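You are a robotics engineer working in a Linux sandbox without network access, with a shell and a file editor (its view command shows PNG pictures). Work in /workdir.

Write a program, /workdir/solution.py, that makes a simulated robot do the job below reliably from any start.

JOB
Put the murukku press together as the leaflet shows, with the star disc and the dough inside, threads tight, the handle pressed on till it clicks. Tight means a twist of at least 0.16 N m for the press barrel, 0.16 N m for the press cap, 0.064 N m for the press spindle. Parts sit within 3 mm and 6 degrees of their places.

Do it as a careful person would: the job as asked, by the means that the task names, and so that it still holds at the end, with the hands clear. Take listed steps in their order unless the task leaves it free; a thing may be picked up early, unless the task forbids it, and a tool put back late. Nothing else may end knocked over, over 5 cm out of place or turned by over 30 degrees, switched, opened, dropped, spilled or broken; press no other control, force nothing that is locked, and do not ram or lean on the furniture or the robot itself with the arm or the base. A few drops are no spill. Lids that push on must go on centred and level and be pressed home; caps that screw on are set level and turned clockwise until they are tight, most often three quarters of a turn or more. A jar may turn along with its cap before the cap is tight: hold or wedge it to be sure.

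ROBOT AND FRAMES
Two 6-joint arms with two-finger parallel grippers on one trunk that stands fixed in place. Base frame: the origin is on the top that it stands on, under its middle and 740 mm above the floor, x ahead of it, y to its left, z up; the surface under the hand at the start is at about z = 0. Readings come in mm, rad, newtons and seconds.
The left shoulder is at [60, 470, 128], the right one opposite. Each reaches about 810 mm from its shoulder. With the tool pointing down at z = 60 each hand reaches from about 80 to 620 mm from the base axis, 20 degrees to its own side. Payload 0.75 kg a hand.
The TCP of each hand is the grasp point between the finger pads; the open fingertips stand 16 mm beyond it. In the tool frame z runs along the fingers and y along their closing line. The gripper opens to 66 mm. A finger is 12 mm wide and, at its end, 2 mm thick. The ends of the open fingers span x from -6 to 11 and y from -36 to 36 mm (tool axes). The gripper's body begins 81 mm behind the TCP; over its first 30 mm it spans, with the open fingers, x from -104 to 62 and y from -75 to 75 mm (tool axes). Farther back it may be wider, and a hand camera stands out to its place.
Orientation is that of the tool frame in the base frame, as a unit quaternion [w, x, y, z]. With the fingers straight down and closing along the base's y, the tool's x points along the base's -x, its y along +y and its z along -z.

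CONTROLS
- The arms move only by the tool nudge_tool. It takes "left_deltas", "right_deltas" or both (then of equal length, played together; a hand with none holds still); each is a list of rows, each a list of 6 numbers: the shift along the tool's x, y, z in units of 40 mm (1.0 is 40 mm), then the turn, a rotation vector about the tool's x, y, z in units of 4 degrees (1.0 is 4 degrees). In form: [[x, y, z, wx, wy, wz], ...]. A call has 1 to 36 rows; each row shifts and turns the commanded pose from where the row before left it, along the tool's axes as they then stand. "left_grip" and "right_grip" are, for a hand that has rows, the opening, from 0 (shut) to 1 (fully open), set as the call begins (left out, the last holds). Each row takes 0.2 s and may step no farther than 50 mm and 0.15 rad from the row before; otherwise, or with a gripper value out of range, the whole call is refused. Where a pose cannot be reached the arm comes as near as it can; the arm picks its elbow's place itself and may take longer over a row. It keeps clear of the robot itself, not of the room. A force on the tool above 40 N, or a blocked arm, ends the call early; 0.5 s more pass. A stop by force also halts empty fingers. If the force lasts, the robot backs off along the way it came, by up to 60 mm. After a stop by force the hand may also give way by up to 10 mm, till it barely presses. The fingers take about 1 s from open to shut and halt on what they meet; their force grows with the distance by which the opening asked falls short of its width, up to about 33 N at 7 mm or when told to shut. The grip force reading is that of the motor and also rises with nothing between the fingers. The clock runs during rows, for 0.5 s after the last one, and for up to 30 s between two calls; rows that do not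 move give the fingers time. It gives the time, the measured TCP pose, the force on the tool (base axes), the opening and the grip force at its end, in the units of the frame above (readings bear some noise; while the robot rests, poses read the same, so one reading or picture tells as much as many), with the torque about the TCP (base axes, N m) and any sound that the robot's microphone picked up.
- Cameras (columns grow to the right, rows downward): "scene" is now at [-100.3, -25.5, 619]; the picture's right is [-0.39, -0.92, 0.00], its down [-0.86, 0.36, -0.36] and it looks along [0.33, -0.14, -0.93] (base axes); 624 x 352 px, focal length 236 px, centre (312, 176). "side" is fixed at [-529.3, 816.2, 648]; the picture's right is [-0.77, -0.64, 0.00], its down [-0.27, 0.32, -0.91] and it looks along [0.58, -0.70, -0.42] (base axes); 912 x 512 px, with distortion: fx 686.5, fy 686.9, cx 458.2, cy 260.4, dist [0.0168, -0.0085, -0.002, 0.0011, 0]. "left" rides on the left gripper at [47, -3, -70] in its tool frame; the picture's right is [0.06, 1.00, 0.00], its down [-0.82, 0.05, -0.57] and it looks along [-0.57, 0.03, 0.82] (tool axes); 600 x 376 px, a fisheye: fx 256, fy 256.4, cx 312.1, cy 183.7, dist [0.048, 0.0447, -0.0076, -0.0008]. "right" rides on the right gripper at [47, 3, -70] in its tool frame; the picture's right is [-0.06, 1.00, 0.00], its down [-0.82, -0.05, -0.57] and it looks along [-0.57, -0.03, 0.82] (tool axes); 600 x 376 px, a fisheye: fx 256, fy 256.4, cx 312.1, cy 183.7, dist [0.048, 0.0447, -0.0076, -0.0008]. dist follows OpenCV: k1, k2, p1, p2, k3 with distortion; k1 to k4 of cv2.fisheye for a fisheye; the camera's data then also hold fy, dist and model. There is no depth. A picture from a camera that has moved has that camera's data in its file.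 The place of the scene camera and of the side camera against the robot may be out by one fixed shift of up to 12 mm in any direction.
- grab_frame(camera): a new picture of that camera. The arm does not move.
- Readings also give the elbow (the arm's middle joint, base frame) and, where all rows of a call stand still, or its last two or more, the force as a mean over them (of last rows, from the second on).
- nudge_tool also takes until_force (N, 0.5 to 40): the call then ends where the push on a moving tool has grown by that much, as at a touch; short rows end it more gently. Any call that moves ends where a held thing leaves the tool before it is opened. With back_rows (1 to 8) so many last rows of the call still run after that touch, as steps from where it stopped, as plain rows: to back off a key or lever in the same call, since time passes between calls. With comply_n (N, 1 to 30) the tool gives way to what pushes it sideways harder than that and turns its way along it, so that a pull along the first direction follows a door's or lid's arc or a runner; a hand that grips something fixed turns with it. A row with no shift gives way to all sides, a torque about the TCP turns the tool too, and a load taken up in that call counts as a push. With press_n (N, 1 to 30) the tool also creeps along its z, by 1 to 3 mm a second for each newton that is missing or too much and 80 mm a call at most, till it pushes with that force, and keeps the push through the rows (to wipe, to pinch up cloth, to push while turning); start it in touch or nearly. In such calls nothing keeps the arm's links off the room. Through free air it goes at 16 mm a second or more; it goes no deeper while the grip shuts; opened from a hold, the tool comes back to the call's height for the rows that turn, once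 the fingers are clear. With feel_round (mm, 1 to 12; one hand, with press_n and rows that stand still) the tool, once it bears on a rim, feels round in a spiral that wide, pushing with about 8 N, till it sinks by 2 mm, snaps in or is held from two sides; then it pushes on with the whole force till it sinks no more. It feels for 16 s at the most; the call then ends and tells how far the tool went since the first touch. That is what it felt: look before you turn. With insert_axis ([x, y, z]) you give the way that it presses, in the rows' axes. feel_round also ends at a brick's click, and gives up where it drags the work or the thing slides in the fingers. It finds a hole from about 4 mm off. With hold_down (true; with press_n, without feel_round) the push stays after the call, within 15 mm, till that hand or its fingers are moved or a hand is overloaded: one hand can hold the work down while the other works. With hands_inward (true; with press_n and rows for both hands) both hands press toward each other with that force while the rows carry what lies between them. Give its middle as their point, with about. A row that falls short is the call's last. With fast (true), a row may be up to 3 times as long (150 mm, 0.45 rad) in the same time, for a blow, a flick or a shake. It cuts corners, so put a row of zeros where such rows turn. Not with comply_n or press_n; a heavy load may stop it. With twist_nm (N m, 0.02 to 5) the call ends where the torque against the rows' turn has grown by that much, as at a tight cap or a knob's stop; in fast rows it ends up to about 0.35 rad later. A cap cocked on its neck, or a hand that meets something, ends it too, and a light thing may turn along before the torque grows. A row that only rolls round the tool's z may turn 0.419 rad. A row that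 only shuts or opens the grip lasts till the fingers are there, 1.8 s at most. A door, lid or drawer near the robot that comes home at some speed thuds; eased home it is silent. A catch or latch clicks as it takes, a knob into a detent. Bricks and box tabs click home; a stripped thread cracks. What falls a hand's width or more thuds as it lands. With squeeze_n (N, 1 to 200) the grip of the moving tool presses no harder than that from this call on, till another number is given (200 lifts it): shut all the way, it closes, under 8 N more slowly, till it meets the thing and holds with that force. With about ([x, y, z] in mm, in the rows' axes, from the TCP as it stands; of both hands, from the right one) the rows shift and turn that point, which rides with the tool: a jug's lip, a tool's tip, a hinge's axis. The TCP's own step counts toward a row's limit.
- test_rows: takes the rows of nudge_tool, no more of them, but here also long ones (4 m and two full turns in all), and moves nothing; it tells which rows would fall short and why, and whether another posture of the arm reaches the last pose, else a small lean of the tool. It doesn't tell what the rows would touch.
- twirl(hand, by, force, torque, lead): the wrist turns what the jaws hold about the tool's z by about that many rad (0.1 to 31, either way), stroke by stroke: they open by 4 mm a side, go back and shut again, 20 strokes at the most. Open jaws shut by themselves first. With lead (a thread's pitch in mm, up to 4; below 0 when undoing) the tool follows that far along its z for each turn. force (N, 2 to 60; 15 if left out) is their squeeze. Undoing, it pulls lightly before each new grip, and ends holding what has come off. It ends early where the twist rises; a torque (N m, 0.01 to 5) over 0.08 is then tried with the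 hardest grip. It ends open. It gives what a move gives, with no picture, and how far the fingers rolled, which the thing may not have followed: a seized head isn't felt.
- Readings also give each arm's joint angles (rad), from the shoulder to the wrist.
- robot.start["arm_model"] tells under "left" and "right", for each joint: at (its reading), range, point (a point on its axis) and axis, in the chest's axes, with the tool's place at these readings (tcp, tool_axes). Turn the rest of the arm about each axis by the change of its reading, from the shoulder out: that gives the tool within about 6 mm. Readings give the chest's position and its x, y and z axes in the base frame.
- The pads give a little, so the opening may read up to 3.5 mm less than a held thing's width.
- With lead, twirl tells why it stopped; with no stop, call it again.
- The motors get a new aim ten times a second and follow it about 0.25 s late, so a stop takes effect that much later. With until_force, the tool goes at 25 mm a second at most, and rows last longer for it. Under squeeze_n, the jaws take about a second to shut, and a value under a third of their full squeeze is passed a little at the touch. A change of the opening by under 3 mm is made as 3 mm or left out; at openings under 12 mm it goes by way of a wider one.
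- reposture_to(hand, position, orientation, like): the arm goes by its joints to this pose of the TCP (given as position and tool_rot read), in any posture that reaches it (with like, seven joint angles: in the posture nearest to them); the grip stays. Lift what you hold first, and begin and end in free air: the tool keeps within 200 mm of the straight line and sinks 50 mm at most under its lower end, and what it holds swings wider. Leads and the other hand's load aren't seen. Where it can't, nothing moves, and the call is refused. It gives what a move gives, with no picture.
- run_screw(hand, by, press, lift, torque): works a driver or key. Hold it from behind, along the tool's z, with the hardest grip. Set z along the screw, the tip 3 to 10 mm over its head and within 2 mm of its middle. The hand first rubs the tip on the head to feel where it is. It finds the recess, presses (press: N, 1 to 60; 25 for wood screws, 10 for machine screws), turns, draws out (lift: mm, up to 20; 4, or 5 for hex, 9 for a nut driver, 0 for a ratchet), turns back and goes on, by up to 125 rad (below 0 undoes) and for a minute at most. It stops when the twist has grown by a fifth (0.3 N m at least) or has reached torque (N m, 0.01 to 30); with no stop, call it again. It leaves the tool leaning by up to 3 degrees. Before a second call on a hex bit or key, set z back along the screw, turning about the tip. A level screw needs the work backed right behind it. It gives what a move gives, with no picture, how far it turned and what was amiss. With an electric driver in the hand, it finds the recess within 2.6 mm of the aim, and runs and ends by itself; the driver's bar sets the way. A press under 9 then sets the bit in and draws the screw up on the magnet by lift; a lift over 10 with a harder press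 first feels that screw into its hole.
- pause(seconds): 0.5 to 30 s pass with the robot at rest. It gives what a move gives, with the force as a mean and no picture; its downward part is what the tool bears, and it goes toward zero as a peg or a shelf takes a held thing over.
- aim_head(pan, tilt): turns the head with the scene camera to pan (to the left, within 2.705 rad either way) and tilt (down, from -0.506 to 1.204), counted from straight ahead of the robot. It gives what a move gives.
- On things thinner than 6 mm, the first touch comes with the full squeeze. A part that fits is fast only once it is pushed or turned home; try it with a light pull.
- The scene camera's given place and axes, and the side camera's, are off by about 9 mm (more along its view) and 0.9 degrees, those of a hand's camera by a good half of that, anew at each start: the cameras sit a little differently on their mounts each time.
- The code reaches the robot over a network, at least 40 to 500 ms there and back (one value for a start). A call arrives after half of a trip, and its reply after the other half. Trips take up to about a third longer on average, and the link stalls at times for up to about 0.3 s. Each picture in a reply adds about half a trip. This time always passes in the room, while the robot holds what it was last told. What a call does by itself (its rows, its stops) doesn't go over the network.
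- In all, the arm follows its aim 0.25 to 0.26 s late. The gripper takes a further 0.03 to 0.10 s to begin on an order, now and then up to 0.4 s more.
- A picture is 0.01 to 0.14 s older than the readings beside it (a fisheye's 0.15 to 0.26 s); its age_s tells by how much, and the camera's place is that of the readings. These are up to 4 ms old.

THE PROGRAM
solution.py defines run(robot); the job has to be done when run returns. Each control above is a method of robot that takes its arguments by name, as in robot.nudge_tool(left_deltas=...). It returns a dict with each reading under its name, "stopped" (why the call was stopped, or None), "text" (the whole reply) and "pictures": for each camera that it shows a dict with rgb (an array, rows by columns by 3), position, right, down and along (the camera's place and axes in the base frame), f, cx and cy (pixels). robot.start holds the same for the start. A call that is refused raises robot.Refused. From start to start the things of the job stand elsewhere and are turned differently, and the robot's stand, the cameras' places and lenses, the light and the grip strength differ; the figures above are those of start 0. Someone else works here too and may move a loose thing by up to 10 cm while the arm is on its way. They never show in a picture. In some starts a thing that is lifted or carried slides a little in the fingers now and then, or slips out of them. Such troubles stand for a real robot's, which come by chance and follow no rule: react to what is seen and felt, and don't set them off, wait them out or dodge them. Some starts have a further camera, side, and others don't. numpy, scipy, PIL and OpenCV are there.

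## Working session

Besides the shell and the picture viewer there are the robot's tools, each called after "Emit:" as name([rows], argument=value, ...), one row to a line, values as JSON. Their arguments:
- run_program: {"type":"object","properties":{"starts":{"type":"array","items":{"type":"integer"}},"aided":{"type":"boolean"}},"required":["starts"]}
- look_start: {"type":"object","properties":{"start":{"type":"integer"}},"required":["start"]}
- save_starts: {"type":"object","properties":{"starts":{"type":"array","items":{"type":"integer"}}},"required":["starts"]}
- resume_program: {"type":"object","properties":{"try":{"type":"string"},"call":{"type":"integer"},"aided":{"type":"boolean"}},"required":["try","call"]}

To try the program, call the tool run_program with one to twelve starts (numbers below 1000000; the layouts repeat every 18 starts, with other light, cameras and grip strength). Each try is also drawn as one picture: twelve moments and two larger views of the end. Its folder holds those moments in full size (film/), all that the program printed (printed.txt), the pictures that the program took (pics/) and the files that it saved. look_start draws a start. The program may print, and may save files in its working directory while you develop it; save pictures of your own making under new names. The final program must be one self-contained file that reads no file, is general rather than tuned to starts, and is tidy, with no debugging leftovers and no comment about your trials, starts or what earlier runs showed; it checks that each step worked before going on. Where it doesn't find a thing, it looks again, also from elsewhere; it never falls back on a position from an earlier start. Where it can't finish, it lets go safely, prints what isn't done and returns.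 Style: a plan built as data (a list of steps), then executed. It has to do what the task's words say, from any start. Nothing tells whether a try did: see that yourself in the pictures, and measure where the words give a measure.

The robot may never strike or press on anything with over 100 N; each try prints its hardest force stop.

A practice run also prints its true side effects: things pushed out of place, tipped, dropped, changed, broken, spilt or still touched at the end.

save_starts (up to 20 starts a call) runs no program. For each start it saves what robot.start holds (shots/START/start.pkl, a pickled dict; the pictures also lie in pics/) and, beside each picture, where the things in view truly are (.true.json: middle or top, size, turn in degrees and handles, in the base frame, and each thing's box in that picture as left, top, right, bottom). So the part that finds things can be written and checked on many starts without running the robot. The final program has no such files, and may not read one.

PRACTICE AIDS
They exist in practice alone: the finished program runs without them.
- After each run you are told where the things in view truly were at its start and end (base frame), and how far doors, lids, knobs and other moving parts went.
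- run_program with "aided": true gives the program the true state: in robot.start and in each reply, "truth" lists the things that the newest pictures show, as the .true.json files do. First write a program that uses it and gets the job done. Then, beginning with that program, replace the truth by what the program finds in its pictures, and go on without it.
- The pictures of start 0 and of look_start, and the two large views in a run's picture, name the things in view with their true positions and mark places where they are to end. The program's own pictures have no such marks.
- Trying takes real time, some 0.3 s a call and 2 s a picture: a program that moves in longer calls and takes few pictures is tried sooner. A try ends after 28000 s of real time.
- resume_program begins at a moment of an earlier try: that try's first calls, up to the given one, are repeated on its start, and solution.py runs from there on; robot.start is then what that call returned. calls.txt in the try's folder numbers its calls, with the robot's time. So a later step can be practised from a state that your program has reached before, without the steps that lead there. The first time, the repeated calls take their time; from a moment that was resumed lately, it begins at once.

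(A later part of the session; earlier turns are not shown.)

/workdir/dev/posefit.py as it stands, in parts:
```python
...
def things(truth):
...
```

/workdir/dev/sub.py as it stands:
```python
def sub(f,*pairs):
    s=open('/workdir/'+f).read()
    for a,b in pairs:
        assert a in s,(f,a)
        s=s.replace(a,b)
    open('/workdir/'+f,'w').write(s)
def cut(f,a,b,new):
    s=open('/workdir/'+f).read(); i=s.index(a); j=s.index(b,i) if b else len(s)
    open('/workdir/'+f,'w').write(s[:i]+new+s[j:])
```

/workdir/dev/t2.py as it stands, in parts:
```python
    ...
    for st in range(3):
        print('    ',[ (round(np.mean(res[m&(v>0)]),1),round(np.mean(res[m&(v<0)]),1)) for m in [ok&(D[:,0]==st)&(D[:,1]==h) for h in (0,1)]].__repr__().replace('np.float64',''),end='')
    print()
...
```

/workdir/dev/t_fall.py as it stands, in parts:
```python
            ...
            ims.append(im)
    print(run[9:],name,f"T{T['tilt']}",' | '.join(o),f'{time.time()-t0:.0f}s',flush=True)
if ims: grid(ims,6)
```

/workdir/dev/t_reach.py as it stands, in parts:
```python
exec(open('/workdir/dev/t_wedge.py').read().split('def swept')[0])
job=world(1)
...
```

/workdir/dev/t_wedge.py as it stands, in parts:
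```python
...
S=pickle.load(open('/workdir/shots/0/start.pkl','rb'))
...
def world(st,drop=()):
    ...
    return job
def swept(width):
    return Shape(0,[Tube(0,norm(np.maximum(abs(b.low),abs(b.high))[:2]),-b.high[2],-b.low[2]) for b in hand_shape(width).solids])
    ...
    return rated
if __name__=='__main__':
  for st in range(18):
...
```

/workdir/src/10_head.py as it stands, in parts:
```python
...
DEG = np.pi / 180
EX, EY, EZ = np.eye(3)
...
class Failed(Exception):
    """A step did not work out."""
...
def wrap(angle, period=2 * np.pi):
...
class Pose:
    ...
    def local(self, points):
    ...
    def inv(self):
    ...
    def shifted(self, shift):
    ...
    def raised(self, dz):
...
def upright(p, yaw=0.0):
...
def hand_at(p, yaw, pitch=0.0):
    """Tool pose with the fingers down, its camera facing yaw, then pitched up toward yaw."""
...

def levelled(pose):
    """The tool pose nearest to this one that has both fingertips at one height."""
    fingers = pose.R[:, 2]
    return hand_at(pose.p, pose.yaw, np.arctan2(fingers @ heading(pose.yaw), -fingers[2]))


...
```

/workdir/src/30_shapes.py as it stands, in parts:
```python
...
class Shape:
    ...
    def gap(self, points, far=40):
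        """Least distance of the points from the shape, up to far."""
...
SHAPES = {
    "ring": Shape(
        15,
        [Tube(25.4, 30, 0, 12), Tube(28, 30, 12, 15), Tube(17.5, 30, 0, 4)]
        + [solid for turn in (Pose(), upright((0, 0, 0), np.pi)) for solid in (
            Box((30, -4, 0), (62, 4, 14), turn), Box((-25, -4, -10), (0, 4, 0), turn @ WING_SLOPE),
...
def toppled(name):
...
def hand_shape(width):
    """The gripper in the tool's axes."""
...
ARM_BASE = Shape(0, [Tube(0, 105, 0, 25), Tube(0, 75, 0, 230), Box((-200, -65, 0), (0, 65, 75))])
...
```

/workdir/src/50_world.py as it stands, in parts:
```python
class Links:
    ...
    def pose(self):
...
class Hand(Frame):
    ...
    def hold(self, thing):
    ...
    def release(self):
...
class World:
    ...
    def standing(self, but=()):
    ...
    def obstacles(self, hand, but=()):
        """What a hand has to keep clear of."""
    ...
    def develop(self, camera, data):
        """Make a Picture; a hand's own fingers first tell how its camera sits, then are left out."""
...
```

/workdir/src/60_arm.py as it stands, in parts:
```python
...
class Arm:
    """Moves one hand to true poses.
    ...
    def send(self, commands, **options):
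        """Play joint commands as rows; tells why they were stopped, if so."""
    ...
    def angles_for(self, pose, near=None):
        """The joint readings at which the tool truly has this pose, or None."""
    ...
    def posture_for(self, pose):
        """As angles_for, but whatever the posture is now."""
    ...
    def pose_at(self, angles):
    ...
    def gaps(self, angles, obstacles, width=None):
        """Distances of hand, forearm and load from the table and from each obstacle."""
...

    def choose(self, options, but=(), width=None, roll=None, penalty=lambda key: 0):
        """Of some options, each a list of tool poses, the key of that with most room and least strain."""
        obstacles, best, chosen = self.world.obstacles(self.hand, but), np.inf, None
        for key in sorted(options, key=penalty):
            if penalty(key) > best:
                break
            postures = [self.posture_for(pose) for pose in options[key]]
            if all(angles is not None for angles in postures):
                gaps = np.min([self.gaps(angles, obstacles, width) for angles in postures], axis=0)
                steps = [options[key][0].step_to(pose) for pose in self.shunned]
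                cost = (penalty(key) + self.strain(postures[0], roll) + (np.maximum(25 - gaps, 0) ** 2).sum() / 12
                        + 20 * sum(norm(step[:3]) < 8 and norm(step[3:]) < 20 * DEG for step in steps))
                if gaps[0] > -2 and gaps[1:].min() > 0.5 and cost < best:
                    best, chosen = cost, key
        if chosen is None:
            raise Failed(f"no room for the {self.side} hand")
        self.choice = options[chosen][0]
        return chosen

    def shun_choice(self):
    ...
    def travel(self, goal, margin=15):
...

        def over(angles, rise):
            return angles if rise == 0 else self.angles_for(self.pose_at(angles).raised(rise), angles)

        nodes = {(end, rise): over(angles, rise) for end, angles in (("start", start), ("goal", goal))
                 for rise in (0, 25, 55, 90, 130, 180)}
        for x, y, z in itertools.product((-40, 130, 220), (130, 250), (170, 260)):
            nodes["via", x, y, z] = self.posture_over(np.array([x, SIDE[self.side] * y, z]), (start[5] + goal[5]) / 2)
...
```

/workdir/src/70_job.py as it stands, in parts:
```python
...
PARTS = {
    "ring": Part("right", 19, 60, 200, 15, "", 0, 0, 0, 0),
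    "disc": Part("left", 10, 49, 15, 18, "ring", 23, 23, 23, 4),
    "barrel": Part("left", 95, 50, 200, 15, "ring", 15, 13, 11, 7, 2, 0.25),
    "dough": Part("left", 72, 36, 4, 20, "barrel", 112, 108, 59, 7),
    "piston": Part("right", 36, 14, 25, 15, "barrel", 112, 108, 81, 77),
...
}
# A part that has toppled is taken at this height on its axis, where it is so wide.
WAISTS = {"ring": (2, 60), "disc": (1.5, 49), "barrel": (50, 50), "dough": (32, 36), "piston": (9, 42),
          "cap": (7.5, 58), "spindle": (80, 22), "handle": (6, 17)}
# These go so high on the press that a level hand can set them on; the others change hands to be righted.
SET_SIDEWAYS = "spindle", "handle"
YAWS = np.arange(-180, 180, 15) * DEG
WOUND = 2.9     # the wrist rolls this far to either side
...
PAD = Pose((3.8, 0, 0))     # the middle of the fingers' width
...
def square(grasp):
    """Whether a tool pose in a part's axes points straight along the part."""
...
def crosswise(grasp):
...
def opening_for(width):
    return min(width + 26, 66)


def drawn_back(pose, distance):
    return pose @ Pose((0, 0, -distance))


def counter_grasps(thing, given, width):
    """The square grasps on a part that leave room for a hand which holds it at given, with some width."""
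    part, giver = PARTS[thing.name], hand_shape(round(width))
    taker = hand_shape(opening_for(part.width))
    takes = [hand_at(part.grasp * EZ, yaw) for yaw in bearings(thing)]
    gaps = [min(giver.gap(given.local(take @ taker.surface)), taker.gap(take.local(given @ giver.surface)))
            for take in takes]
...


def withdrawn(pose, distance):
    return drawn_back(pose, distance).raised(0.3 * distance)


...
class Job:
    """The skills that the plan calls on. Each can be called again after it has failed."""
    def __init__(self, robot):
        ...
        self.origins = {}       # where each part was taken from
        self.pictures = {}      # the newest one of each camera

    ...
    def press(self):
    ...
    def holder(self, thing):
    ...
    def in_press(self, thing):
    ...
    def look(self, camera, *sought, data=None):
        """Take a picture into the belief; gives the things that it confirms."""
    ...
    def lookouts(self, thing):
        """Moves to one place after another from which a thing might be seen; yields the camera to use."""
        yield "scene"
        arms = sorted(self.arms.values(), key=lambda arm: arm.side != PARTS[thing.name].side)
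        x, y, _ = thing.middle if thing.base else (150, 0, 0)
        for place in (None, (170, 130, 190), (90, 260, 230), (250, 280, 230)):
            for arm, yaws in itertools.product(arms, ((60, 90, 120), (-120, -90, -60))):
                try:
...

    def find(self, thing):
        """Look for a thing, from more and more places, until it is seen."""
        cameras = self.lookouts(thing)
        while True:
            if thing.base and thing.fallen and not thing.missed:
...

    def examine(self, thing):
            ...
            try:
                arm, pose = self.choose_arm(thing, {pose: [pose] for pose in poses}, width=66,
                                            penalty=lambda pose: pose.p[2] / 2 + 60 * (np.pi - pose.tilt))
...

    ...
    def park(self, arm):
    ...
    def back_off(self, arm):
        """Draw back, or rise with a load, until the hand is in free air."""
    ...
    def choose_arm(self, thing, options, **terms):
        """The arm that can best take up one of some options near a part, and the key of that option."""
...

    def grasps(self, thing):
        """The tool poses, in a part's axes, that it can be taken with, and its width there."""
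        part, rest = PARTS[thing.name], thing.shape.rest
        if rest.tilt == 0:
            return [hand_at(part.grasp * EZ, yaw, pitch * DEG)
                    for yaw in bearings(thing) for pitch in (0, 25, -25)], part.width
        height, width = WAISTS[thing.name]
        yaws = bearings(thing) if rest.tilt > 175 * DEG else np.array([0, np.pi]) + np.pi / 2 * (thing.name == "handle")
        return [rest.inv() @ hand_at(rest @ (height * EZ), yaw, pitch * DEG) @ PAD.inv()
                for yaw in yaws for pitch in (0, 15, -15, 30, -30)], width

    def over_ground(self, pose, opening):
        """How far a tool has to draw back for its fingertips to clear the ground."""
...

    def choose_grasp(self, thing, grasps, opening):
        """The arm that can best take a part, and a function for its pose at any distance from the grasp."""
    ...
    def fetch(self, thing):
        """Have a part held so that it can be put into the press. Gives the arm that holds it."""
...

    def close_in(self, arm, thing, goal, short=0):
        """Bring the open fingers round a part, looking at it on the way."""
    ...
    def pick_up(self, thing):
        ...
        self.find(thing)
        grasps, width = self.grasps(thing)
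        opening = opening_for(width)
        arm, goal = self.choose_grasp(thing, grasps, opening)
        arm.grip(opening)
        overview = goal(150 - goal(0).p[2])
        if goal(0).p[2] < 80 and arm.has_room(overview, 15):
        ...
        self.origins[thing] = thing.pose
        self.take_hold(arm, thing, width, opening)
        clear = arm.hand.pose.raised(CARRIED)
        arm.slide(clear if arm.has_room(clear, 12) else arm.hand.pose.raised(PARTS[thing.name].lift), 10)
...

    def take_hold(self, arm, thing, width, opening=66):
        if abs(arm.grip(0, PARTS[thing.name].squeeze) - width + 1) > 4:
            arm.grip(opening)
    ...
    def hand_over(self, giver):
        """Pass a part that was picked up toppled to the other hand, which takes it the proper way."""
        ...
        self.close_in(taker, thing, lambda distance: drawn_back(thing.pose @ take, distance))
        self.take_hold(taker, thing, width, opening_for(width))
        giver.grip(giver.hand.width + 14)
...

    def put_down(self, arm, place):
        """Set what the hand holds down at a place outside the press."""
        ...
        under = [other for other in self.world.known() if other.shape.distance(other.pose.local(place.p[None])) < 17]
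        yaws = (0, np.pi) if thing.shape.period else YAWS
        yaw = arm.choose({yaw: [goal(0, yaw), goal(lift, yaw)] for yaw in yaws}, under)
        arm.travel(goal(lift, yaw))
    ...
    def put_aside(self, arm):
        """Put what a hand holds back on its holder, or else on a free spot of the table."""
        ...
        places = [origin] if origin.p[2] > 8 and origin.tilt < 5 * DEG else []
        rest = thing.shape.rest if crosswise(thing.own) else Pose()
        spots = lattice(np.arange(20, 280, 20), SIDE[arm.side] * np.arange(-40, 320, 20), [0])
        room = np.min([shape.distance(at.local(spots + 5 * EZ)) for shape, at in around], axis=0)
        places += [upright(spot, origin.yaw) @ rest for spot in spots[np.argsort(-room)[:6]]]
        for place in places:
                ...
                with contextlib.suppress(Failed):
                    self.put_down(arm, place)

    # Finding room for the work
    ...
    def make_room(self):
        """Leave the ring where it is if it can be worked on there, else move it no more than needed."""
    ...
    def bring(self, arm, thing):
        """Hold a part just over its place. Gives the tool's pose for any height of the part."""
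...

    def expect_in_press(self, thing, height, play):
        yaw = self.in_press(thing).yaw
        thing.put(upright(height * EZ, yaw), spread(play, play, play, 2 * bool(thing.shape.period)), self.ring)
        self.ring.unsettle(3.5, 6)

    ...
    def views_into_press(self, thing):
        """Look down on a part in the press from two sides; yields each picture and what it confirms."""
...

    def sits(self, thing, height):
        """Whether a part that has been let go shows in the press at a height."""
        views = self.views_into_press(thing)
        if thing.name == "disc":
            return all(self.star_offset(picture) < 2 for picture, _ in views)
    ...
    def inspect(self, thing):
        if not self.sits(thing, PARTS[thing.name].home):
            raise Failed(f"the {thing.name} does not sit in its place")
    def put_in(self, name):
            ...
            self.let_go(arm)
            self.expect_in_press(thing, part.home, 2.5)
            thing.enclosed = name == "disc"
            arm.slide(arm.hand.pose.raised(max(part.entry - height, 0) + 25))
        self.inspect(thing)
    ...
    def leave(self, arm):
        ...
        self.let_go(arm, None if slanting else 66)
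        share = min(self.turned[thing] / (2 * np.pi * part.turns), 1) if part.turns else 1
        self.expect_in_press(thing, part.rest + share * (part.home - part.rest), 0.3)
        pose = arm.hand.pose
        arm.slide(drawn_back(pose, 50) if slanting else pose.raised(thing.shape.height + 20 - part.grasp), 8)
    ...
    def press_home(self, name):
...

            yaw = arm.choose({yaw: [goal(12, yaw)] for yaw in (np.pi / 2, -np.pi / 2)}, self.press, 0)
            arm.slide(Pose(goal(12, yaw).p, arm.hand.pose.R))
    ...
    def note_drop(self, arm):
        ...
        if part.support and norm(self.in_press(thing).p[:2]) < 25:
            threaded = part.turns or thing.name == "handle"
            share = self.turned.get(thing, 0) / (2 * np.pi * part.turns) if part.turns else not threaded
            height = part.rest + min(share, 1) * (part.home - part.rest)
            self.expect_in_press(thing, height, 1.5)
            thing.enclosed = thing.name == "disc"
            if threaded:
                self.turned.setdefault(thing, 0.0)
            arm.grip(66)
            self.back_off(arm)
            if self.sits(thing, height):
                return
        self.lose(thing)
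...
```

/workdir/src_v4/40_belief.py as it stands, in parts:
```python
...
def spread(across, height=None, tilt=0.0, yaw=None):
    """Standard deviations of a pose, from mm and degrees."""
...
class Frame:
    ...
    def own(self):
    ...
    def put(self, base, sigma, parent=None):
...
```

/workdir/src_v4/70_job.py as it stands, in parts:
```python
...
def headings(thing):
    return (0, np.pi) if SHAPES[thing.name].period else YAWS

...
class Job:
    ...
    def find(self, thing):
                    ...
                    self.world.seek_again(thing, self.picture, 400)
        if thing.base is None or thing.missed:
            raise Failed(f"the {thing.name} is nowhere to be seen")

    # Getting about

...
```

```bash
cd /workdir && cat > /tmp/ed.py <<'E'
exec(open('/workdir/dev/sub.py').read())
J='src/70_job.py'
sub(J,('''might be seen; yields the camera to use."""
        yield "scene"''','''might be seen; yields the camera to use."""'''),
('''        x, y, _ = thing.middle if thing.base else (150, 0, 0)
        for place in (None, (170, 130, 190), (90, 260, 230), (250, 280, 230)):''','''        x, y, _ = thing.middle if thing.base else (150, 0, 0)
        for place in (None, (170, 130, 190), (90, 260, 230), (250, 280, 230)):'''),
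('''        cameras = self.lookouts(thing)
        while True:''','''        if thing.base is None or thing.missed:
            self.look("scene")
        cameras = self.lookouts(thing)
        while True:'''),
('''        rest = thing.shape.rest if crosswise(thing.own) else Pose()
''','''        rest = origin.shifted(-origin.p * (1, 1, 0)) if crosswise(thing.own) else upright((0, 0, 0), origin.yaw)
'''),
('''[upright(spot, origin.yaw) @ rest for spot''','''[rest.shifted(spot) for spot'''),
('''(0, np.pi) if thing.shape.period else YAWS''','''(0, np.pi) if SHAPES[thing.name].period else YAWS'''),
('''        share = min(self.turned[thing] / (2 * np.pi * part.turns), 1) if part.turns else 1
        self.expect_in_press(thing, part.rest + share * (part.home - part.rest), 0.3)
''','''        self.expect_in_press(thing, 0.3)
'''),
('''    def expect_in_press(self, thing, height, play):
        yaw = self.in_press(thing).yaw
        thing.put(upright(height * EZ, yaw), spread(play, play, play, 2 * bool(thing.shape.period)), self.ring)
''','''    def due_height(self, thing):
        """Where a part should sit in the press, going by how far it has been turned."""
        part = PARTS[thing.name]
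        share = min(self.turned.get(thing, 0) / (2 * np.pi * part.turns), 1) if part.turns else 1
        return part.rest + share * (part.home - part.rest)

    def expect_in_press(self, thing, play):
        place = upright(self.due_height(thing) * EZ, self.in_press(thing).yaw)
        thing.put(place, spread(play, play, play, 2 * bool(thing.shape.period)), self.ring)
        thing.enclosed = thing.name == "disc"
'''),
('''            self.expect_in_press(thing, part.home, 2.5)
            thing.enclosed = name == "disc"
''','''            self.expect_in_press(thing, 2.5)
'''),
('''            threaded = part.turns or thing.name == "handle"
            share = self.turned.get(thing, 0) / (2 * np.pi * part.turns) if part.turns else not threaded
            height = part.rest + min(share, 1) * (part.home - part.rest)
            self.expect_in_press(thing, height, 1.5)
            thing.enclosed = thing.name == "disc"
            if threaded:
                self.turned.setdefault(thing, 0.0)
            arm.grip(66)
            self.back_off(arm)
            if self.sits(thing, height):
''','''            self.expect_in_press(thing, 1.5)
            if part.turns or thing.name == "handle":
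                self.turned.setdefault(thing, 0.0)
            arm.grip(66)
            self.back_off(arm)
            if self.sits(thing):
'''),
('''    def sits(self, thing, height):
        """Whether a part that has been let go shows in the press at a height."""
        views = self.views_into_press(thing)
''','''    def sits(self, thing):
        """Whether a part that has been let go shows where it should be in the press."""
        views, height = self.views_into_press(thing), self.due_height(thing)
'''),
('self.sits(thing, PARTS[thing.name].home)','self.sits(thing)'),
)
E
python3 /tmp/ed.py
cat > dev/t_grasp.py <<'E'
exec(open('/workdir/dev/t_wedge.py').read().split('def swept')[0])
def fake(job):
    for arm in job.arms.values():
        def drive(path,free=True,arm=arm): arm.links.read=path[-1]
        def grip(w,sq=200,arm=arm):
            if w>0 or sq==10: arm.hand.width=min(w,66)
            return w
        arm.drive=drive; arm.grip=grip; arm.press=lambda *a:None
        job.pictures[arm.side]=job.world.develop(arm.side,S['pictures'][arm.side])
    job.look=lambda *a,**k:list(job.world.things.values()); job.watch=lambda *a:True; job.find=lambda t:None
    def take_hold(arm,thing,width,opening=66):
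        arm.hand.width=width
        if g:=job.holder(thing): g.hand.release()
        arm.hand.hold(thing); job.pictures[arm.side]=job.world.develop(arm.side,S['pictures'][arm.side]); job.log.append(f"{arm.side[0]}{180-thing.own.tilt/DEG:.0f}"+(str(arm.links.read[3:].round(1).tolist()).replace(' ','') if job.log else ''))
    job.take_hold=take_hold; job.log=[]
    return job
def prepared(st,name):
    """the job as it stands when a part's turn has come"""
    job=fake(world(st)); W=job.world
    for a in job.arms.values(): job.park(a)
    out=[]; f,p=job.fetch,job.put_down; job.fetch=lambda r:None; job.put_down=lambda a,p:out.append(p)
    if name!='ring': job.make_room()
    job.fetch,job.put_down=f,p
    if out: job.ring.put(out[0],spread(1))
    for n in list(PARTS)[1:max(1,list(PARTS).index(name))]: W[n].put(upright(PARTS[n].home*EZ),spread(1),job.ring)
    return job
if __name__=='__main__':
  for st in map(int,sys.argv[1:]):
    t0=time.time(); o=[]
    for n in list(PARTS)[1:]:
        job=prepared(st,n); t=job.world[n]
        try:
            arm=job.fetch(t); job.bring(arm,t); o.append(f"{n[:4]}:{job.log[0]}")
        except Failed as e: o.append(f'{n} FAIL {e}')
    print(st,' '.join(o),f'{time.time()-t0:.0f}s',flush=True)
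E
cat > dev/t_top.py <<'E'
__name__='x'
exec(open('/workdir/dev/t_grasp.py').read())
for name in sys.argv[1].split(','):
  ok=0
  for st in range(18):
    rng=np.random.default_rng(st+int(sys.argv[2]) if len(sys.argv)>2 else st); job=prepared(st,name); W=job.world; t=W[name]; t0=time.time()
    sh=toppled(name)[st%len(toppled(name))]
    while True:
        p=t.pose.p+(job.ring.pose.p-t.pose.p)*rng.uniform(0,.6)+rng.normal(size=3)*50; pose=upright((*p[:2],0),rng.uniform(0,7))@sh.rest
        if min(s.gap(at.local(pose@sh.surface)) for s,at in W.standing([t])+[(ARM_BASE,Pose((60,y,0))) for y in (470,-470)])>0: break
    t.shape=sh; t.put(pose,spread(1)); t.fallen=True; e=''
    try:
        arm=job.fetch(t)
        if name!='ring':
            job.bring(arm,t); e=f"q{arm.links.read[3:].round(1)} pitch{90-arm.hand.pose.tilt/DEG:.0f} camup{arm.hand.pose.R[2,0]:.1f}" if name in SET_SIDEWAYS else ''
        ok+=1
    except Failed as x: e=f'FAIL {x}'
    print(name,st,f'{sh.rest.tilt/DEG:.0f}',t.pose.p.round() if 'FAIL' in e else '',' '.join(job.log),e,f'{time.time()-t0:.0f}s',flush=True)
  print(name,ok,'of 18')
E
export OMP_NUM_THREADS=1; (python3 dev/t_grasp.py $(seq 0 17) > /tmp/g1.txt 2>&1 & python3 dev/t_top.py barrel,spindle,handle > /tmp/g2.txt 2>&1; wait); cat /tmp/g1.txt /tmp/g2.txt | cut -c1-200
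```

```text
0 disc:l0 barr:l0 doug:l0 pist:r0 cap:r0 spin:r0 hand:r0 11s
1 disc:l0 barr:l0 doug:l0 pist:r0 cap:r0 spin:r0 hand:r0 9s
2 disc:l0 barr:l0 doug:l0 piston FAIL no clear way for the right hand to [ 84.  -6. 170.] cap:r0 spin:r0 hand:r0 11s
3 disc:l0 barr:l0 doug:l0 pist:r0 cap:r0 spin:r0 hand:r0 9s
4 disc:l0 barr:l0 doug:l0 pist:r0 cap:r0 spin:r0 hand:r0 11s
5 disc:l0 barr:l0 doug:l0 pist:r0 cap:r0 spin:r0 hand:r0 9s
6 disc:l0 barr:l0 doug:l0 pist:r0 cap:r0 spin:r0 hand:r0 9s
7 disc:l0 barr:l0 doug:l0 pist:r0 cap:r0 spin:r0 hand:r0 16s
8 disc:l0 barr:l0 doug:l0 pist:r0 cap:r0 spin:r0 hand:r0 9s
9 disc:l0 barr:l0 doug:l0 pist:r0 cap:r0 spin:r0 hand:r0 8s
10 disc:l0 barr:l0 doug:l0 pist:r0 cap:r0 spin:r0 hand:r0 16s
11 disc:l0 barr:l0 doug:l0 pist:r0 cap:r0 spin:r0 hand:r0 8s
12 disc:l0 barr:l0 doug:l0 pist:r0 cap:r0 spin:r0 hand:r0 8s
13 disc:l0 barr:l0 doug:l0 pist:r25 cap:r0 spin:r0 hand:r0 18s
14 disc:l0 barr:l0 doug:l0 pist:r0 cap:r0 spin:r0 hand:r0 16s
15 disc:l0 barr:l0 doug:l0 pist:r0 cap:r0 spin:r0 hand:r0 9s
16 disc:l0 barr:l0 doug:l0 pist:r0 cap:r0 spin:r0 hand:r0 8s
17 disc:l0 barr:l0 doug:l0 pist:r0 cap:r0 spin:r0 hand:r0 14s
barrel 0 90  l90 r0[1.3,1.1,0.1]  6s
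barrel 1 90  l90 r0[0.0,1.1,-0.1]  6s
barrel 2 90  l105 r0[-0.5,1.5,-0.3]  7s
barrel 3 90  l90 r0[1.3,1.1,0.1]  6s
barrel 4 90  l90 r0[0.6,1.1,0.7]  5s
barrel 5 90  l90 r0[1.3,1.1,0.1]  6s
barrel 6 90  l90 r0[-0.2,0.6,-0.1]  6s
barrel 7 90  l90 r0[0.6,1.1,0.7]  5s
barrel 8 90  l90 r0[0.0,1.1,-0.1]  6s
barrel 9 90  l90 r0[0.0,1.1,-0.1]  8s
barrel 10 90  l90 r0[1.3,1.1,0.1]  6s
barrel 11 90  l90 r0[0.0,1.1,-0.1]  6s
barrel 12 90  l90 r0[0.0,1.1,-0.1]  6s
barrel 13 90  l90 r0[0.0,1.1,-0.1]  6s
barrel 14 90  l90 r0[0.6,1.1,0.7]  4s
barrel 15 90  l90 r0[1.3,1.1,0.1]  4s
barrel 16 90  l90 r0[0.6,1.1,0.7]  4s
barrel 17 90  l90 r0[1.3,1.1,0.1]  4s
barrel 18 of 18
spindle 0 85  r70 q[-1.5  0.9 -1.2] pitch-20 camup0.9 1s
spindle 1 85  r85 q[1.4 1.8 1.1] pitch-5 camup1.0 1s
spindle 2 85 [ 230. -109.    4.]  FAIL neither hand can get at the spindle 0s
spindle 3 85  r85 q[-1.9  1.1 -0.8] pitch-5 camup1.0 0s
spindle 4 85  r85 q[1.3 1.9 1.1] pitch-5 camup1.0 1s
spindle 5 85  r100 q[-2.   1.5 -0.7] pitch10 camup1.0 0s
spindle 6 85 [ 259. -165.    4.]  FAIL neither hand can get at the spindle 0s
spindle 7 85  r85 q[1.8 1.2 0.8] pitch-5 camup1.0 0s
spindle 8 85  r85 q[1.4 1.8 1.1] pitch-5 camup1.0 1s
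spindle 9 85 [ 141. -282.    4.]  FAIL neither hand can get at the spindle 0s
spindle 10 85 [198.  20.   4.]  FAIL neither hand can get at the spindle 0s
spindle 11 85  r85 q[ 1.3  1.9 -2. ] pitch-5 camup-1.0 1s
spindle 12 85  r85 q[1.3 1.8 1.1] pitch-5 camup1.0 1s
spindle 13 85  r115 q[2.2 1.7 0.5] pitch25 camup0.9 1s
spindle 14 85 [101. -75.   4.]  FAIL neither hand can get at the spindle 0s
spindle 15 85  r85 q[ 1.4  1.8 -2. ] pitch-5 camup-1.0 1s
spindle 16 85  r70 q[1.1 1.8 1.2] pitch-20 camup0.9 1s
spindle 17 85  r85 q[-1.7  1.2 -0.9] pitch-5 camup1.0 0s
spindle 13 of 18
handle 0 90  r90 q[1.5 1.7 1. ] pitch0 camup1.0 1s
handle 1 90  r60 q[1.  1.7 1.3] pitch-30 camup0.9 1s
handle 2 90  r90 q[1.4 2.  1.1] pitch-0 camup1.0 1s
handle 3 90  r90 q[1.5 1.7 1. ] pitch-0 camup1.0 1s
handle 4 90  r60 q[1.  2.  1.2] pitch-30 camup0.9 0s
handle 5 90  r90 q[1.4 2.1 1.3] pitch-0 camup1.0 1s
handle 6 90  r90 q[1.6 1.5 1. ] pitch-0 camup1.0 1s
handle 7 90  r90 q[2.1 1.1 0.7] pitch0 camup1.0 1s
handle 8 90  r90 q[1.4 1.9 1.1] pitch-0 camup1.0 1s
handle 9 90  r60 q[-1.1  1.5 -1.3] pitch-30 camup0.9 1s
handle 10 90  r90 q[1.4 1.9 1.1] pitch-0 camup1.0 1s
handle 11 90  r90 q[-1.8  1.3 -0.8] pitch-0 camup1.0 1s
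handle 12 90  r90 q[-1.8  1.3 -0.8] pitch-0 camup1.0 1s
handle 13 90  r60 q[1.  1.8 1.3] pitch-30 camup0.9 1s
handle 14 90  r90 q[1.4 1.9 1.2] pitch-0 camup1.0 1s
handle 15 90  r75 q[1.2 1.9 1.2] pitch-15 camup1.0 1s
handle 16 90  r60 q[1.  1.9 1.2] pitch-30 camup0.9 1s
handle 17 90  r90 q[1.5 1.6 1. ] pitch-0 camup1.0 1s
handle 18 of 18
```

```bash
cd /workdir && cat > /tmp/a.py <<'E'
__name__='x'
exec(open('/workdir/dev/t_grasp.py').read())
name='spindle'
for st in (2,6,9,10,14,11,15):
    rng=np.random.default_rng(st); job=prepared(st,name); W=job.world; t=W[name]
    sh=toppled(name)[0]
    while True:
        p=t.pose.p+(job.ring.pose.p-t.pose.p)*rng.uniform(0,.6)+rng.normal(size=3)*50; pose=upright((*p[:2],0),rng.uniform(0,7))@sh.rest
        if min(s.gap(at.local(pose@sh.surface)) for s,at in W.standing([t])+[(ARM_BASE,Pose((60,y,0))) for y in (470,-470)])>0: break
    t.shape=sh; t.put(pose,spread(1)); arm=job.right; ob=W.obstacles(arm.hand,[t]); nm=['table']+[next((k for k,v in SHAPES.items() if v is s),'o') for s,_ in ob]
    print(st,'head',(pose@(80*EZ)).round(),'tip',pose.p.round())
    for g in job.grasps(t)[0]:
        P=levelled(pose@g); og=job.over_ground(P,48); P=drawn_back(P,og); q=arm.posture_for(P)
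        gs=arm.gaps(q,ob,48) if q is not None else None
        print('   ',round(g.R[2,0],1),round(og),None if q is None else (q[5].round(1),nm[1+gs[1:].argmin()],gs[1:].min().round()),end='')
    print()
job=prepared(2,'piston'); t=job.world['piston']; arm=job.fetch(t); print(t.pose.p,job.ring.pose.p,arm.links.read)
try: job.bring(arm,t)
except Failed as e:
    q=arm.posture_for(arm.choice); ob=job.world.obstacles(arm.hand); print(q,arm.gaps(q,ob),arm.gaps(arm.links.read,ob))
E
python3 /tmp/a.py | sed 's/np.float64//g'
```

```text
2 head [ 150. -104.   11.] tip [ 230. -109.    4.]
    -1.0 6 ((-1.7), 'barrel', (-18.0))    -1.0 8 ((-2.0), 'barrel', (-17.0))    -0.9 8 ((-1.4), 'barrel', (-18.0))    -0.9 9 ((-2.3), 'barrel', (-5.0))    -0.8 10 ((-1.1), 'barrel', (-18.0))    1.0 6 ((1.4), 'barrel', (-19.0))    0.9 8 ((1.7), 'barrel', (-18.0))    1.0 8 ((1.1), 'barrel', (-6.0))    0.8 9 ((2.1), 'barrel', (-19.0))    0.9 10 ((0.9), 'barrel', (4.0))
6 head [ 260. -245.   11.] tip [ 259. -165.    4.]
    -1.0 16 ((2.4), 'handle', (1.0))    -1.0 18 ((2.6), 'spindle holder', (1.0))    -0.9 18 ((2.0), 'handle', (0.0))    -0.9 20 ((2.7), 'handle', (0.0))    -0.8 21 ((1.4), 'handle', (-2.0))    1.0 16 ((-0.7), 'spindle holder', (1.0))    0.9 18 ((-1.1), 'handle', (0.0))    1.0 18 ((-0.5), 'spindle holder', (1.0))    0.8 20 ((-1.7), 'handle', (1.0))    0.9 21 ((-0.4), 'handle', (-2.0))
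9 head [ 157. -204.   11.] tip [ 141. -282.    4.]
    -1.0 16 ((-0.1), 'spindle holder', (1.0))    -1.0 18 ((-0.3), 'handle', (-1.0))    -0.9 18 ((-0.1), 'spindle holder', (1.0))    -0.9 20 ((-0.8), 'handle', (-3.0))    -0.8 21 ((-0.1), 'barrel', (-15.0))    1.0 16 ((3.0), 'handle', (-0.0))    0.9 18 None    1.0 18 ((2.9), 'handle', (-2.0))    0.8 20 None    0.9 21 ((2.3), 'handle', (-1.0))
10 head [147. -41.  11.] tip [198.  20.   4.]
    -1.0 6 ((-2.6), 'barrel', (-13.0))    -1.0 8 ((-2.7), 'barrel', (-20.0))    -0.9 8 ((-2.4), 'cap', (-7.0))    -0.9 9 ((-2.8), 'barrel', (-23.0))    -0.8 10 ((-1.9), 'ring', (-3.0))    1.0 6 ((0.5), 'barrel', (-20.0))    0.9 8 ((0.7), 'barrel', (-13.0))    1.0 8 ((0.4), 'barrel', (-24.0))    0.8 9 ((1.2), 'barrel', (-6.0))    0.9 10 ((0.4), 'barrel', (-20.0))
14 head [  84. -153.   11.] tip [101. -75.   4.]
    -1.0 16 ((-3.0), 'spindle holder', (1.0))    -1.0 18 None    -0.9 18 ((-2.9), 'spindle holder', (1.0))    -0.9 20 None    -0.8 21 ((-2.3), 'handle', (1.0))    1.0 16 ((0.1), 'spindle holder', (1.0))    0.9 18 ((0.2), 'spindle holder', (1.0))    1.0 18 ((0.1), 'cap', (-4.0))    0.8 20 ((0.7), 'spindle holder', (1.0))    0.9 21 ((0.1), 'barrel', (-19.0))
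11 head [ 285. -101.   11.] tip [ 245. -170.    4.]
    -1.0 6 ((-0.0), 'leaflet', (5.0))    -1.0 8 ((-0.0), 'leaflet', (11.0))    -0.9 8 ((-0.0), 'leaflet', (-2.0))    -0.9 9 ((-0.1), 'leaflet', (11.0))    -0.8 10 ((-0.0), 'leaflet', (-2.0))    1.0 6 None    0.9 8 None    1.0 8 None    0.8 9 None    0.9 10 None
15 head [226.  76.  11.] tip [150.  50.   4.]
    -1.0 6 ((0.9), 'spindle holder', (15.0))    -1.0 8 ((1.1), 'cap', (11.0))    -0.9 8 None    -0.9 9 ((1.4), 'barrel', (-0.0))    -0.8 10 None    1.0 6 ((-2.2), 'cap', (-5.0))    0.9 8 None    1.0 8 ((-2.0), 'barrel', (-10.0))    0.8 9 None    0.9 10 ((-1.7), 'barrel', (-10.0))
[-72. -80.  60.] [133. -35.   0.] [ 2.1  0.4  1.6 -0.4  1.4 -1. ]
[ 1.5  0.6  1.2 -0.2  1.8 -0.6] [81.  40.  40.  40.  -4.9  7.3 40.  40.  40.  40.  40.  40.  40.  40.  40.  40. ] [60.  28.8 40.  40.  40.  40.  40.  40.  40.  40.  40.  40.  40.  40.  40.  40. ]
```

```bash
cd /workdir && cat > /tmp/a.py <<'E'
__name__='x'
exec(open('/workdir/dev/t_grasp.py').read())
job=prepared(2,'piston'); t=job.world['piston']; arm=job.fetch(t); print(job.log,t.own.inv().R[2],t.pose.p,job.ring.pose.p,arm.links.read)
tr=arm.travel
def travel(g):
    q=arm.posture_for(g); print(g.p,q,arm.gaps(q,job.world.obstacles(arm.hand))); tr(g)
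arm.travel=travel
for k in range(3):
  try: job.bring(arm,t); print('ok'); break
  except Failed as e: print(e); arm.shun_choice()
E
python3 /tmp/a.py | sed 's/np.float64//g'; grep -h "piston" runs/024_start2/calls.log runs/025_start2/calls.log | grep ">>>" | cut -c1-200
```

```text
['r25'] [ 0.4 -0.  -0.9] [-72. -80.  60.] [133. -35.   0.] [ 2.1  0.4  1.6 -0.4  1.4 -1. ]
[ 83.8  -5.7 170. ] [ 1.6  0.7  0.8 -0.2  2.1 -0.6] [134.   20.4  40.   40.   25.1  40.   40.   40.   40.   40.   40.   40.   40.   40.   40.   40. ]
no clear way for the right hand to [ 84.  -6. 170.]
[162.3  14.2 170. ] [1.2 0.8 0.5 0.3 2.1 0.8] [134.   40.   40.   40.   25.1  40.   40.   40.   40.   40.   40.   40.   40.   40.   40.   40. ]
ok
>>> @213 STEP put the piston onto the dough t=416.3 cpu=30
>>> @217 put the piston onto the dough: no clear way for the right hand to [-78. -79. 150.]
>>> @221 put the piston onto the dough: no clear way for the right hand to [-78. -79. 150.]
>>> @225 put the piston onto the dough: no clear way for the right hand to [-78. -79. 150.]
>>> @229 put the piston onto the dough: no clear way for the right hand to [-78. -79. 150.]
>>> @233 put the piston onto the dough: no clear way for the right hand to [-78. -79. 150.]
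>>> @237 put the piston onto the dough: no clear way for the right hand to [-78. -79. 150.]
>>> @238 Not done: put the piston onto the dough; set the cap onto the barrel; tighten the cap; set the spindle into the cap; tighten the spindle; set the handle onto the spindle; press the handle on 
>>> @211 STEP put the piston onto the dough t=420.9 cpu=32
>>> @227 fetch piston est[-113.3  163.6   56. ] t0.4 y-66 turned=0.00 | pist@227 [-72, -78] yaw-114 z57 t0 ring@227 [122, -41] yaw-114 z0 t0
>>> @235 bring piston est[ -0.6   0.2 115.5] t0.2 y174 turned=0.00 | pist@235 [122, -41] yaw126 z116 t1 ring@235 [122, -41] yaw-114 z0 t0
>>> @246 put the piston onto the dough: the piston does not sit in its place
>>> @251 put the piston onto the dough: the piston does not sit in its place
>>> @256 put the piston onto the dough: the piston does not sit in its place
>>> @261 put the piston onto the dough: the piston does not sit in its place
>>> @266 put the piston onto the dough: the piston does not sit in its place
>>> @271 put the piston onto the dough: the piston does not sit in its place
>>> @273 Not done: put the piston onto the dough; set the cap onto the barrel; tighten the cap; set the spindle into the cap; tighten the spindle; set the handle onto the spindle; press the handle on 
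```

```bash
cd /workdir && cat > /tmp/ed.py <<'E'
exec(open('/workdir/dev/sub.py').read())
J='src/70_job.py'
cut(J,'# A part that has toppled is taken','# These go so high','''# A part that has toppled is taken at one of these heights on its axis, where it has the width given.
WAISTS = {"ring": {2: 60}, "disc": {1.5: 49}, "barrel": {50: 50, 25: 50, 80: 50}, "dough": {32: 36, 20: 36},
          "piston": {9: 42}, "cap": {7.5: 58}, "spindle": {80: 22, 55: 7, 20: 7}, "handle": {6: 17}}
''')
sub(J,('''def withdrawn(pose, distance):''','''def awkwardness(thing, grasp, width):
    """A cost for holding a part so; from UNFIT on it cannot be brought to its place with that hold."""
    if not crosswise(grasp):
        return 25 * (not square(grasp)) + 0.3 * abs(wrap(grasp.yaw, np.pi)) / DEG * (thing.name == "ring")
    if thing.name not in SET_SIDEWAYS:
        return 10 * abs(grasp.R[2, 2]) + UNFIT * (not counter_grasps(thing, grasp, width + 6))
    # The camera has to end up over the hand, and the hand must not point upward.
    low = PARTS[thing.name].grasp - grasp.p[2]
    return 30 * abs(grasp.R[2, 2]) + low / 2 + UNFIT * (grasp.R[2, 0] < 0 or grasp.R[2, 2] > 0.25 or low > 45)


def withdrawn(pose, distance):'''),
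('''YAWS = np''','''UNFIT = 100
YAWS = np'''),
('''{pose: [pose] for pose in poses}, width=66,''','''{pose: [pose] for pose in poses}, width=lambda _: 66,'''),
('''for yaw in (np.pi / 2, -np.pi / 2)}, self.press, 0)''','''for yaw in (np.pi / 2, -np.pi / 2)}, self.press, lambda _: 0)'''),
('''        grasps, width = self.grasps(thing)
        opening = opening_for(width)
        arm, goal = self.choose_grasp(thing, grasps, opening)
        arm.grip(opening)
''','''        arm, width, goal = self.choose_grasp(thing)
        arm.grip(opening_for(width))
'''),
('''        self.take_hold(arm, thing, width, opening)
        clear''','''        self.take_hold(arm, thing, width)
        clear'''),
('''    def take_hold(self, arm, thing, width, opening=66):
''','''    def take_hold(self, arm, thing, width):
        opening = arm.hand.width
'''),
('self.take_hold(taker, thing, width, opening_for(width))','self.take_hold(taker, thing, width)'),
('''    def put_down(self, arm, place):''','''    def put_down(self, arm, place, roll=None):'''),
('''for yaw in yaws}, under)''','''for yaw in yaws}, under, roll=roll)'''),
('''                    self.put_down(arm, place)
''','''                    self.put_down(arm, place, roll=np.pi / 2)
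'''),
)
cut(J,'    def grasps(self','    def over_ground','''    def grasps(self, thing):
        """The tool poses, in a part's axes, that it can be taken with, and its width at each."""
        part, rest = PARTS[thing.name], thing.shape.rest
        if rest.tilt == 0:
            return {hand_at(part.grasp * EZ, yaw, pitch * DEG): part.width
                    for yaw in bearings(thing) for pitch in (0, 25, -25)}
        yaws = bearings(thing) if rest.tilt > 175 * DEG else np.array([0, np.pi]) + np.pi / 2 * (thing.name == "handle")
        return {rest.inv() @ hand_at(rest @ (height * EZ), yaw, pitch * DEG) @ PAD.inv(): width
                for height, width in WAISTS[thing.name].items() for yaw in yaws for pitch in (0, 15, -15, 30, -30)}

''')
cut(J,'    def choose_grasp','    def close_in','''    def choose_grasp(self, thing):
        """The arm that can best take a part, the width it takes, and its pose at any distance from the grasp."""
        widths, most = self.grasps(thing), 8 if thing.name == "disc" else 15

        def shortfall(grasp):
            return self.over_ground(levelled(thing.pose @ grasp), opening_for(widths[grasp]))

        def goal(grasp, distance):
            return drawn_back(levelled(thing.pose @ grasp), distance + shortfall(grasp))

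        costs = {grasp: awkwardness(thing, grasp, width) + 150 * abs((thing.pose @ grasp).R[2, 1]) + 2 * shortfall(grasp)
                 for grasp, width in widths.items() if shortfall(grasp) < most}
        options = {grasp: [goal(grasp, 0), goal(grasp, 45), goal(grasp, 0).raised(PARTS[thing.name].lift + 15)]
                   for grasp in costs}
        arm, grasp = self.choose_arm(thing, options, but=[thing], penalty=costs.get,
                                     width=lambda grasp: opening_for(widths[grasp]))
        return arm, widths[grasp], functools.partial(goal, grasp)

    def fetch(self, thing):
        """Have a part held so that it can be put into the press. Gives the arm that holds it."""
        arm = self.holder(thing) or self.pick_up(thing)
        if awkwardness(thing, thing.own.inv(), arm.hand.width) >= UNFIT:
            self.put_aside(arm)
            raise Failed(f"the {thing.name} has to be taken another way")
        return self.hand_over(arm) if crosswise(thing.own) and thing.name not in SET_SIDEWAYS else arm

''')
sub(J,('''    return min(width + 26, 66)''','''    return min(width + 26, 3.5 * width, 66)'''),
('''taker = hand_shape(opening_for(part.width))''','''taker = hand_shape(round(opening_for(part.width)))'''))
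sub('src/60_arm.py',('but=(), width=None, roll=None, penalty','but=(), width=lambda key: None, roll=None, penalty'),('self.gaps(angles, obstacles, width) for','self.gaps(angles, obstacles, width(key)) for'))
sub('dev/t_top.py',('''        arm=job.fetch(t)
''','''        job.lose=lambda t:(t.put(job.laid@upright((0,0,0)),spread(1)),setattr(t,'shape',sh)); lg=job.let_go
        def let_go(a): job.laid=t.pose; return lg(a)
        job.let_go=let_go
        try: arm=job.fetch(t)
        except Failed as x:
            if 'another' not in str(x): raise
            arm=job.fetch(t)
'''))
sub('dev/t_grasp.py',('{180-thing.own.tilt/DEG:.0f}"+','{180-thing.own.tilt/DEG:.0f}@{thing.own.inv().p[2]:.0f}"+'))
E
python3 /tmp/ed.py; export OMP_NUM_THREADS=1; (python3 dev/t_top.py spindle,cap,ring > /tmp/g1.txt 2>&1 & python3 dev/t_top.py dough,piston,disc > /tmp/g2.txt 2>&1; wait); cat /tmp/g1.txt /tmp/g2.txt | cut -c1-150 | grep -v "^dough.*r0@\|^piston.*l0@"
```

```text
spindle 0 85  r70@79 q[-1.5  0.9 -1.2] pitch-20 camup0.9 1s
spindle 1 85  r100@75 q[1.6 1.9 1. ] pitch10 camup1.0 1s
spindle 2 85  r100@49 q[1.8 1.6 0.7] pitch10 camup1.0 1s
spindle 3 85  r85@77 q[-1.9  1.1 -0.8] pitch-5 camup1.0 1s
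spindle 4 85  r85@77 q[1.3 1.9 1.1] pitch-5 camup1.0 1s
spindle 5 85  r85@52 q[-1.8  1.2 -0.8] pitch-5 camup1.0 1s
spindle 6 85 [ 259. -165.    4.]  FAIL neither hand can get at the spindle 0s
spindle 7 85  r85@77 q[1.8 1.2 0.8] pitch-5 camup1.0 1s
spindle 8 85  r85@52 q[1.3 1.8 1. ] pitch-5 camup1.0 1s
spindle 9 85 [ 141. -282.    4.]  FAIL neither hand can get at the spindle 0s
spindle 10 85 [198.  20.   4.]  FAIL neither hand can get at the spindle 1s
spindle 11 85  r85@60 r85@77[-0.0,0.8,-1.6] q[-1.7  1.3 -0.9] pitch-5 camup1.0 1s
spindle 12 85  r85@77 q[1.3 1.8 1.1] pitch-5 camup1.0 1s
spindle 13 85  r70@55 q[-1.6  0.8 -1.1] pitch-20 camup0.9 1s
spindle 14 85 [101. -75.   4.]  FAIL neither hand can get at the spindle 0s
spindle 15 85  r85@84 r85@77[-0.0,0.8,-1.6] q[-2.2  0.9 -0.6] pitch-5 camup1.0 2s
spindle 16 85  r70@79 q[1.1 1.8 1.2] pitch-20 camup0.9 1s
spindle 17 85  r85@77 q[-1.7  1.2 -0.9] pitch-5 camup1.0 1s
spindle 14 of 18
cap 0 90  r90@11 l0@18[1.1,0.7,0.0]  6s
cap 1 150 [145.  77. 229.] r150@6 FAIL no clear way for the left hand to [185. 115. 197.] 9s
cap 2 180  r180@7 l0@18[-2.1,0.9,0.1]  10s
cap 3 90  r90@11 l0@18[1.1,0.7,0.0]  6s
cap 4 150 [ 82. -52.  27.]  FAIL neither hand can get at the cap 1s
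cap 5 180  r180@8 l0@18[2.2,1.8,0.8]  14s
cap 6 90  r105@4 l0@18[0.8,1.7,-0.1]  9s
cap 7 150  r150@6 l0@18[1.0,1.4,0.0]  9s
cap 8 180  r180@7 l0@18[1.4,0.9,0.0]  9s
cap 9 90  r120@4 l0@18[-1.0,1.9,-0.4]  9s
cap 10 150  r120@11 l0@18[1.5,1.6,0.3]  8s
cap 11 180  r180@7 l0@18[-2.2,0.7,0.1]  10s
cap 12 90  r90@11 l0@18[0.2,0.6,0.9]  6s
cap 13 150  r180@8 l0@18[1.7,1.3,-0.1]  6s
cap 14 180  r180@8 l0@18[-2.1,0.9,-0.1]  10s
cap 15 90  r90@11 l0@18[0.2,0.6,0.9]  6s
cap 16 150  r180@-1 l0@18[1.5,1.1,-0.1]  7s
cap 17 180  r180@8 l0@18[-2.2,0.7,0.1]  10s
cap 16 of 18
ring 0 180  r180@2 l0@19[-1.9,0.6,0.5]  5s
ring 1 180  r150@0 l0@19[1.5,1.5,-0.1]  5s
ring 2 180  r180@2 l0@19[-2.0,0.9,0.1]  3s
ring 3 180  r180@2 l0@19[-2.2,0.7,-0.5]  5s
ring 4 180 [242. -35. 247.] r165@1 l0@19[-0.5,0.8,0.8] FAIL no clear way for the right hand to [ 150. -270.  230.] 5s
ring 5 180  r180@2 l0@19[2.0,1.6,0.3]  8s
ring 6 180  r180@2 l0@19[-1.8,1.0,0.1]  6s
ring 7 180  r180@2 l0@19[2.2,1.0,0.2]  3s
ring 8 180  r150@0 l0@19[1.1,1.5,0.5]  5s
ring 9 180  r180@2 l0@19[-1.8,1.0,0.1]  5s
ring 10 180  r180@2 l0@19[-1.0,0.7,0.4]  5s
ring 11 180  r165@1 l0@19[1.9,1.6,0.3]  7s
ring 12 180  r180@2 l0@19[1.4,1.2,0.4]  5s
ring 13 180  r180@2 l0@19[2.0,1.6,0.3]  7s
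ring 14 180 [180. -58. 259.] r150@4 FAIL no clear way for the left hand to [224. -23. 230.] 5s
ring 15 180  r180@2 l0@19[-1.0,0.6,0.6]  3s
ring 16 180  r180@2 l0@19[-2.0,0.9,0.1]  2s
ring 17 180  r180@2 l0@19[-1.0,0.6,0.6]  3s
ring 16 of 18
dough 6 90 [242.  93.  18.]  FAIL neither hand can get at the dough 1s
dough 17 of 18
piston 0 90 [  72. -107.   21.]  FAIL neither hand can get at the piston 1s
piston 4 90  l120@6 r0@36[-0.5,1.8,-0.1]  8s
piston 5 137 [ 56. -49.  27.]  FAIL neither hand can get at the piston 1s
piston 13 137 [-88.   3.  42.] r167@8 FAIL no clear way for the right hand to [174. -23. 225.] 7s
piston 15 137 [  77. -119.   27.]  FAIL neither hand can get at the piston 0s
piston 16 90 [ 89. -32.  21.]  FAIL neither hand can get at the piston 1s
piston 13 of 18
disc 0 70 [136. 171.  23.]  FAIL neither hand can get at the disc 1s
disc 1 70  l100@5 r0@10[1.3,1.1,-0.1]  4s
disc 2 70 [ 68. 101.  23.]  FAIL neither hand can get at the disc 0s
disc 3 70  l100@-2 r0@10[-0.4,1.6,-0.1]  5s
disc 4 70  l85@6 r0@10[0.2,1.0,1.1]  4s
disc 5 70  l40@-1  1s
disc 6 70  l85@6 r0@10[0.8,0.8,0.5]  4s
disc 7 70  l85@5 r0@10[0.2,1.0,1.1]  4s
disc 8 70  l85@5 r0@10[0.8,0.8,0.5]  3s
disc 9 70 [136.   2.  23.]  FAIL neither hand can get at the disc 0s
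disc 10 70  l100@4 r0@10[0.6,1.0,0.7]  3s
disc 11 70  l100@-2 r0@10[-0.4,1.6,-0.1]  5s
disc 12 70  l85@5 r0@10[0.2,1.0,1.1]  3s
disc 13 70  l100@-2 r0@10[-0.4,1.6,-0.1]  6s
disc 14 70  l40@-1  1s
disc 15 70  l85@5 r0@10[0.2,1.0,1.1]  3s
disc 16 70  l85@5 r0@10[0.2,1.0,1.1]  3s
disc 17 70  l85@5 r0@10[0.8,0.8,0.5]  3s
disc 15 of 18
```

```bash
cd /workdir && cat > /tmp/ed.py <<'E'
exec(open('/workdir/dev/sub.py').read())
J='src/70_job.py'
sub(J,('min(width + 26, 3.5 * width, 66)','min(width + 26, 2.4 * width, 66)'),('''def drawn_back(pose, distance):
    return pose @ Pose((0, 0, -distance))


''',''))
sub('src/10_head.py',('''def levelled(pose):''','''def drawn_back(tool, distance):
    return tool @ Pose((0, 0, -distance))


def levelled(pose):'''))
sub('src/60_arm.py',('''        def over(angles, rise):
            return angles if rise == 0 else self.angles_for(self.pose_at(angles).raised(rise), angles)

        nodes = {(end, rise): over(angles, rise) for end, angles in (("start", start), ("goal", goal))
                 for rise in (0, 25, 55, 90, 130, 180)}
''','''        nodes = {("start", 0): start, ("goal", 0): goal}
        for (end, _), angles in list(nodes.items()):
            pose = self.pose_at(angles)
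            nodes |= {(end, rise): self.angles_for(pose.raised(rise), angles) for rise in (25, 55, 90, 130, 180)}
            if pose.tilt < 160 * DEG:
                nodes |= {(end, -back): self.angles_for(drawn_back(pose, back), angles) for back in (50, 110)}
'''))
E
python3 /tmp/ed.py
cat > dev/d2.py <<'E'
# practice only: let chosen parts go once on their first way, to exercise the recovery
DROP=['barrel','dough','cap','spindle','handle','disc','piston']
_drive=Arm.drive; _bring=Job.bring; _armed=[]
def _bring2(self,arm,thing):
    if thing.name in DROP: DROP.remove(thing.name); _armed.append(arm)
    return _bring(self,arm,thing)
def _drive2(self,path,free=True):
    if self not in _armed or len(path)<8: return _drive(self,path,free)
    _armed.clear(); rng=np.random.default_rng(int(abs(self.links.read[0])*1e5)); k=int(rng.uniform(.1,.5)*len(path)); t=self.hand.held
    _drive(self,path[:k+1],False); q=self.links.read; self.hand.held=None
    self.send([self.command+(path[k+1]-q)*s for s in (.4,.8,1,1)],**{self.side+'_grip':1.0})
    self.hand.held,self.hand.held_width=t,np.inf
    raise Failed(f'TEST DROP {t.name} from {t.pose.p.round()}')
Job.bring=_bring2; Arm.drive=_drive2
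E
./build.py dev/hook.py dev/d2.py; export OMP_NUM_THREADS=1;  python3 dev/t_top.py spindle,cap,ring | grep "FAIL\| of "
```

```text
spindle 9 85 [ 141. -282.    4.]  FAIL neither hand can get at the spindle 0s
spindle 14 85 [101. -75.   4.]  FAIL neither hand can get at the spindle 0s
spindle 16 of 18
cap 1 150 [145.  77. 229.] r150@6 FAIL no clear way for the left hand to [185. 115. 197.] 8s
cap 4 150 [ 82. -52.  27.]  FAIL neither hand can get at the cap 0s
cap 16 of 18
ring 4 180 [242. -35. 247.] r165@1 l0@19[-0.5,0.8,0.8] FAIL no clear way for the right hand to [ 150. -270.  230.] 4s
ring 14 180 [180. -58. 259.] r150@4 FAIL no clear way for the left hand to [224. -23. 230.] 5s
ring 16 of 18
```

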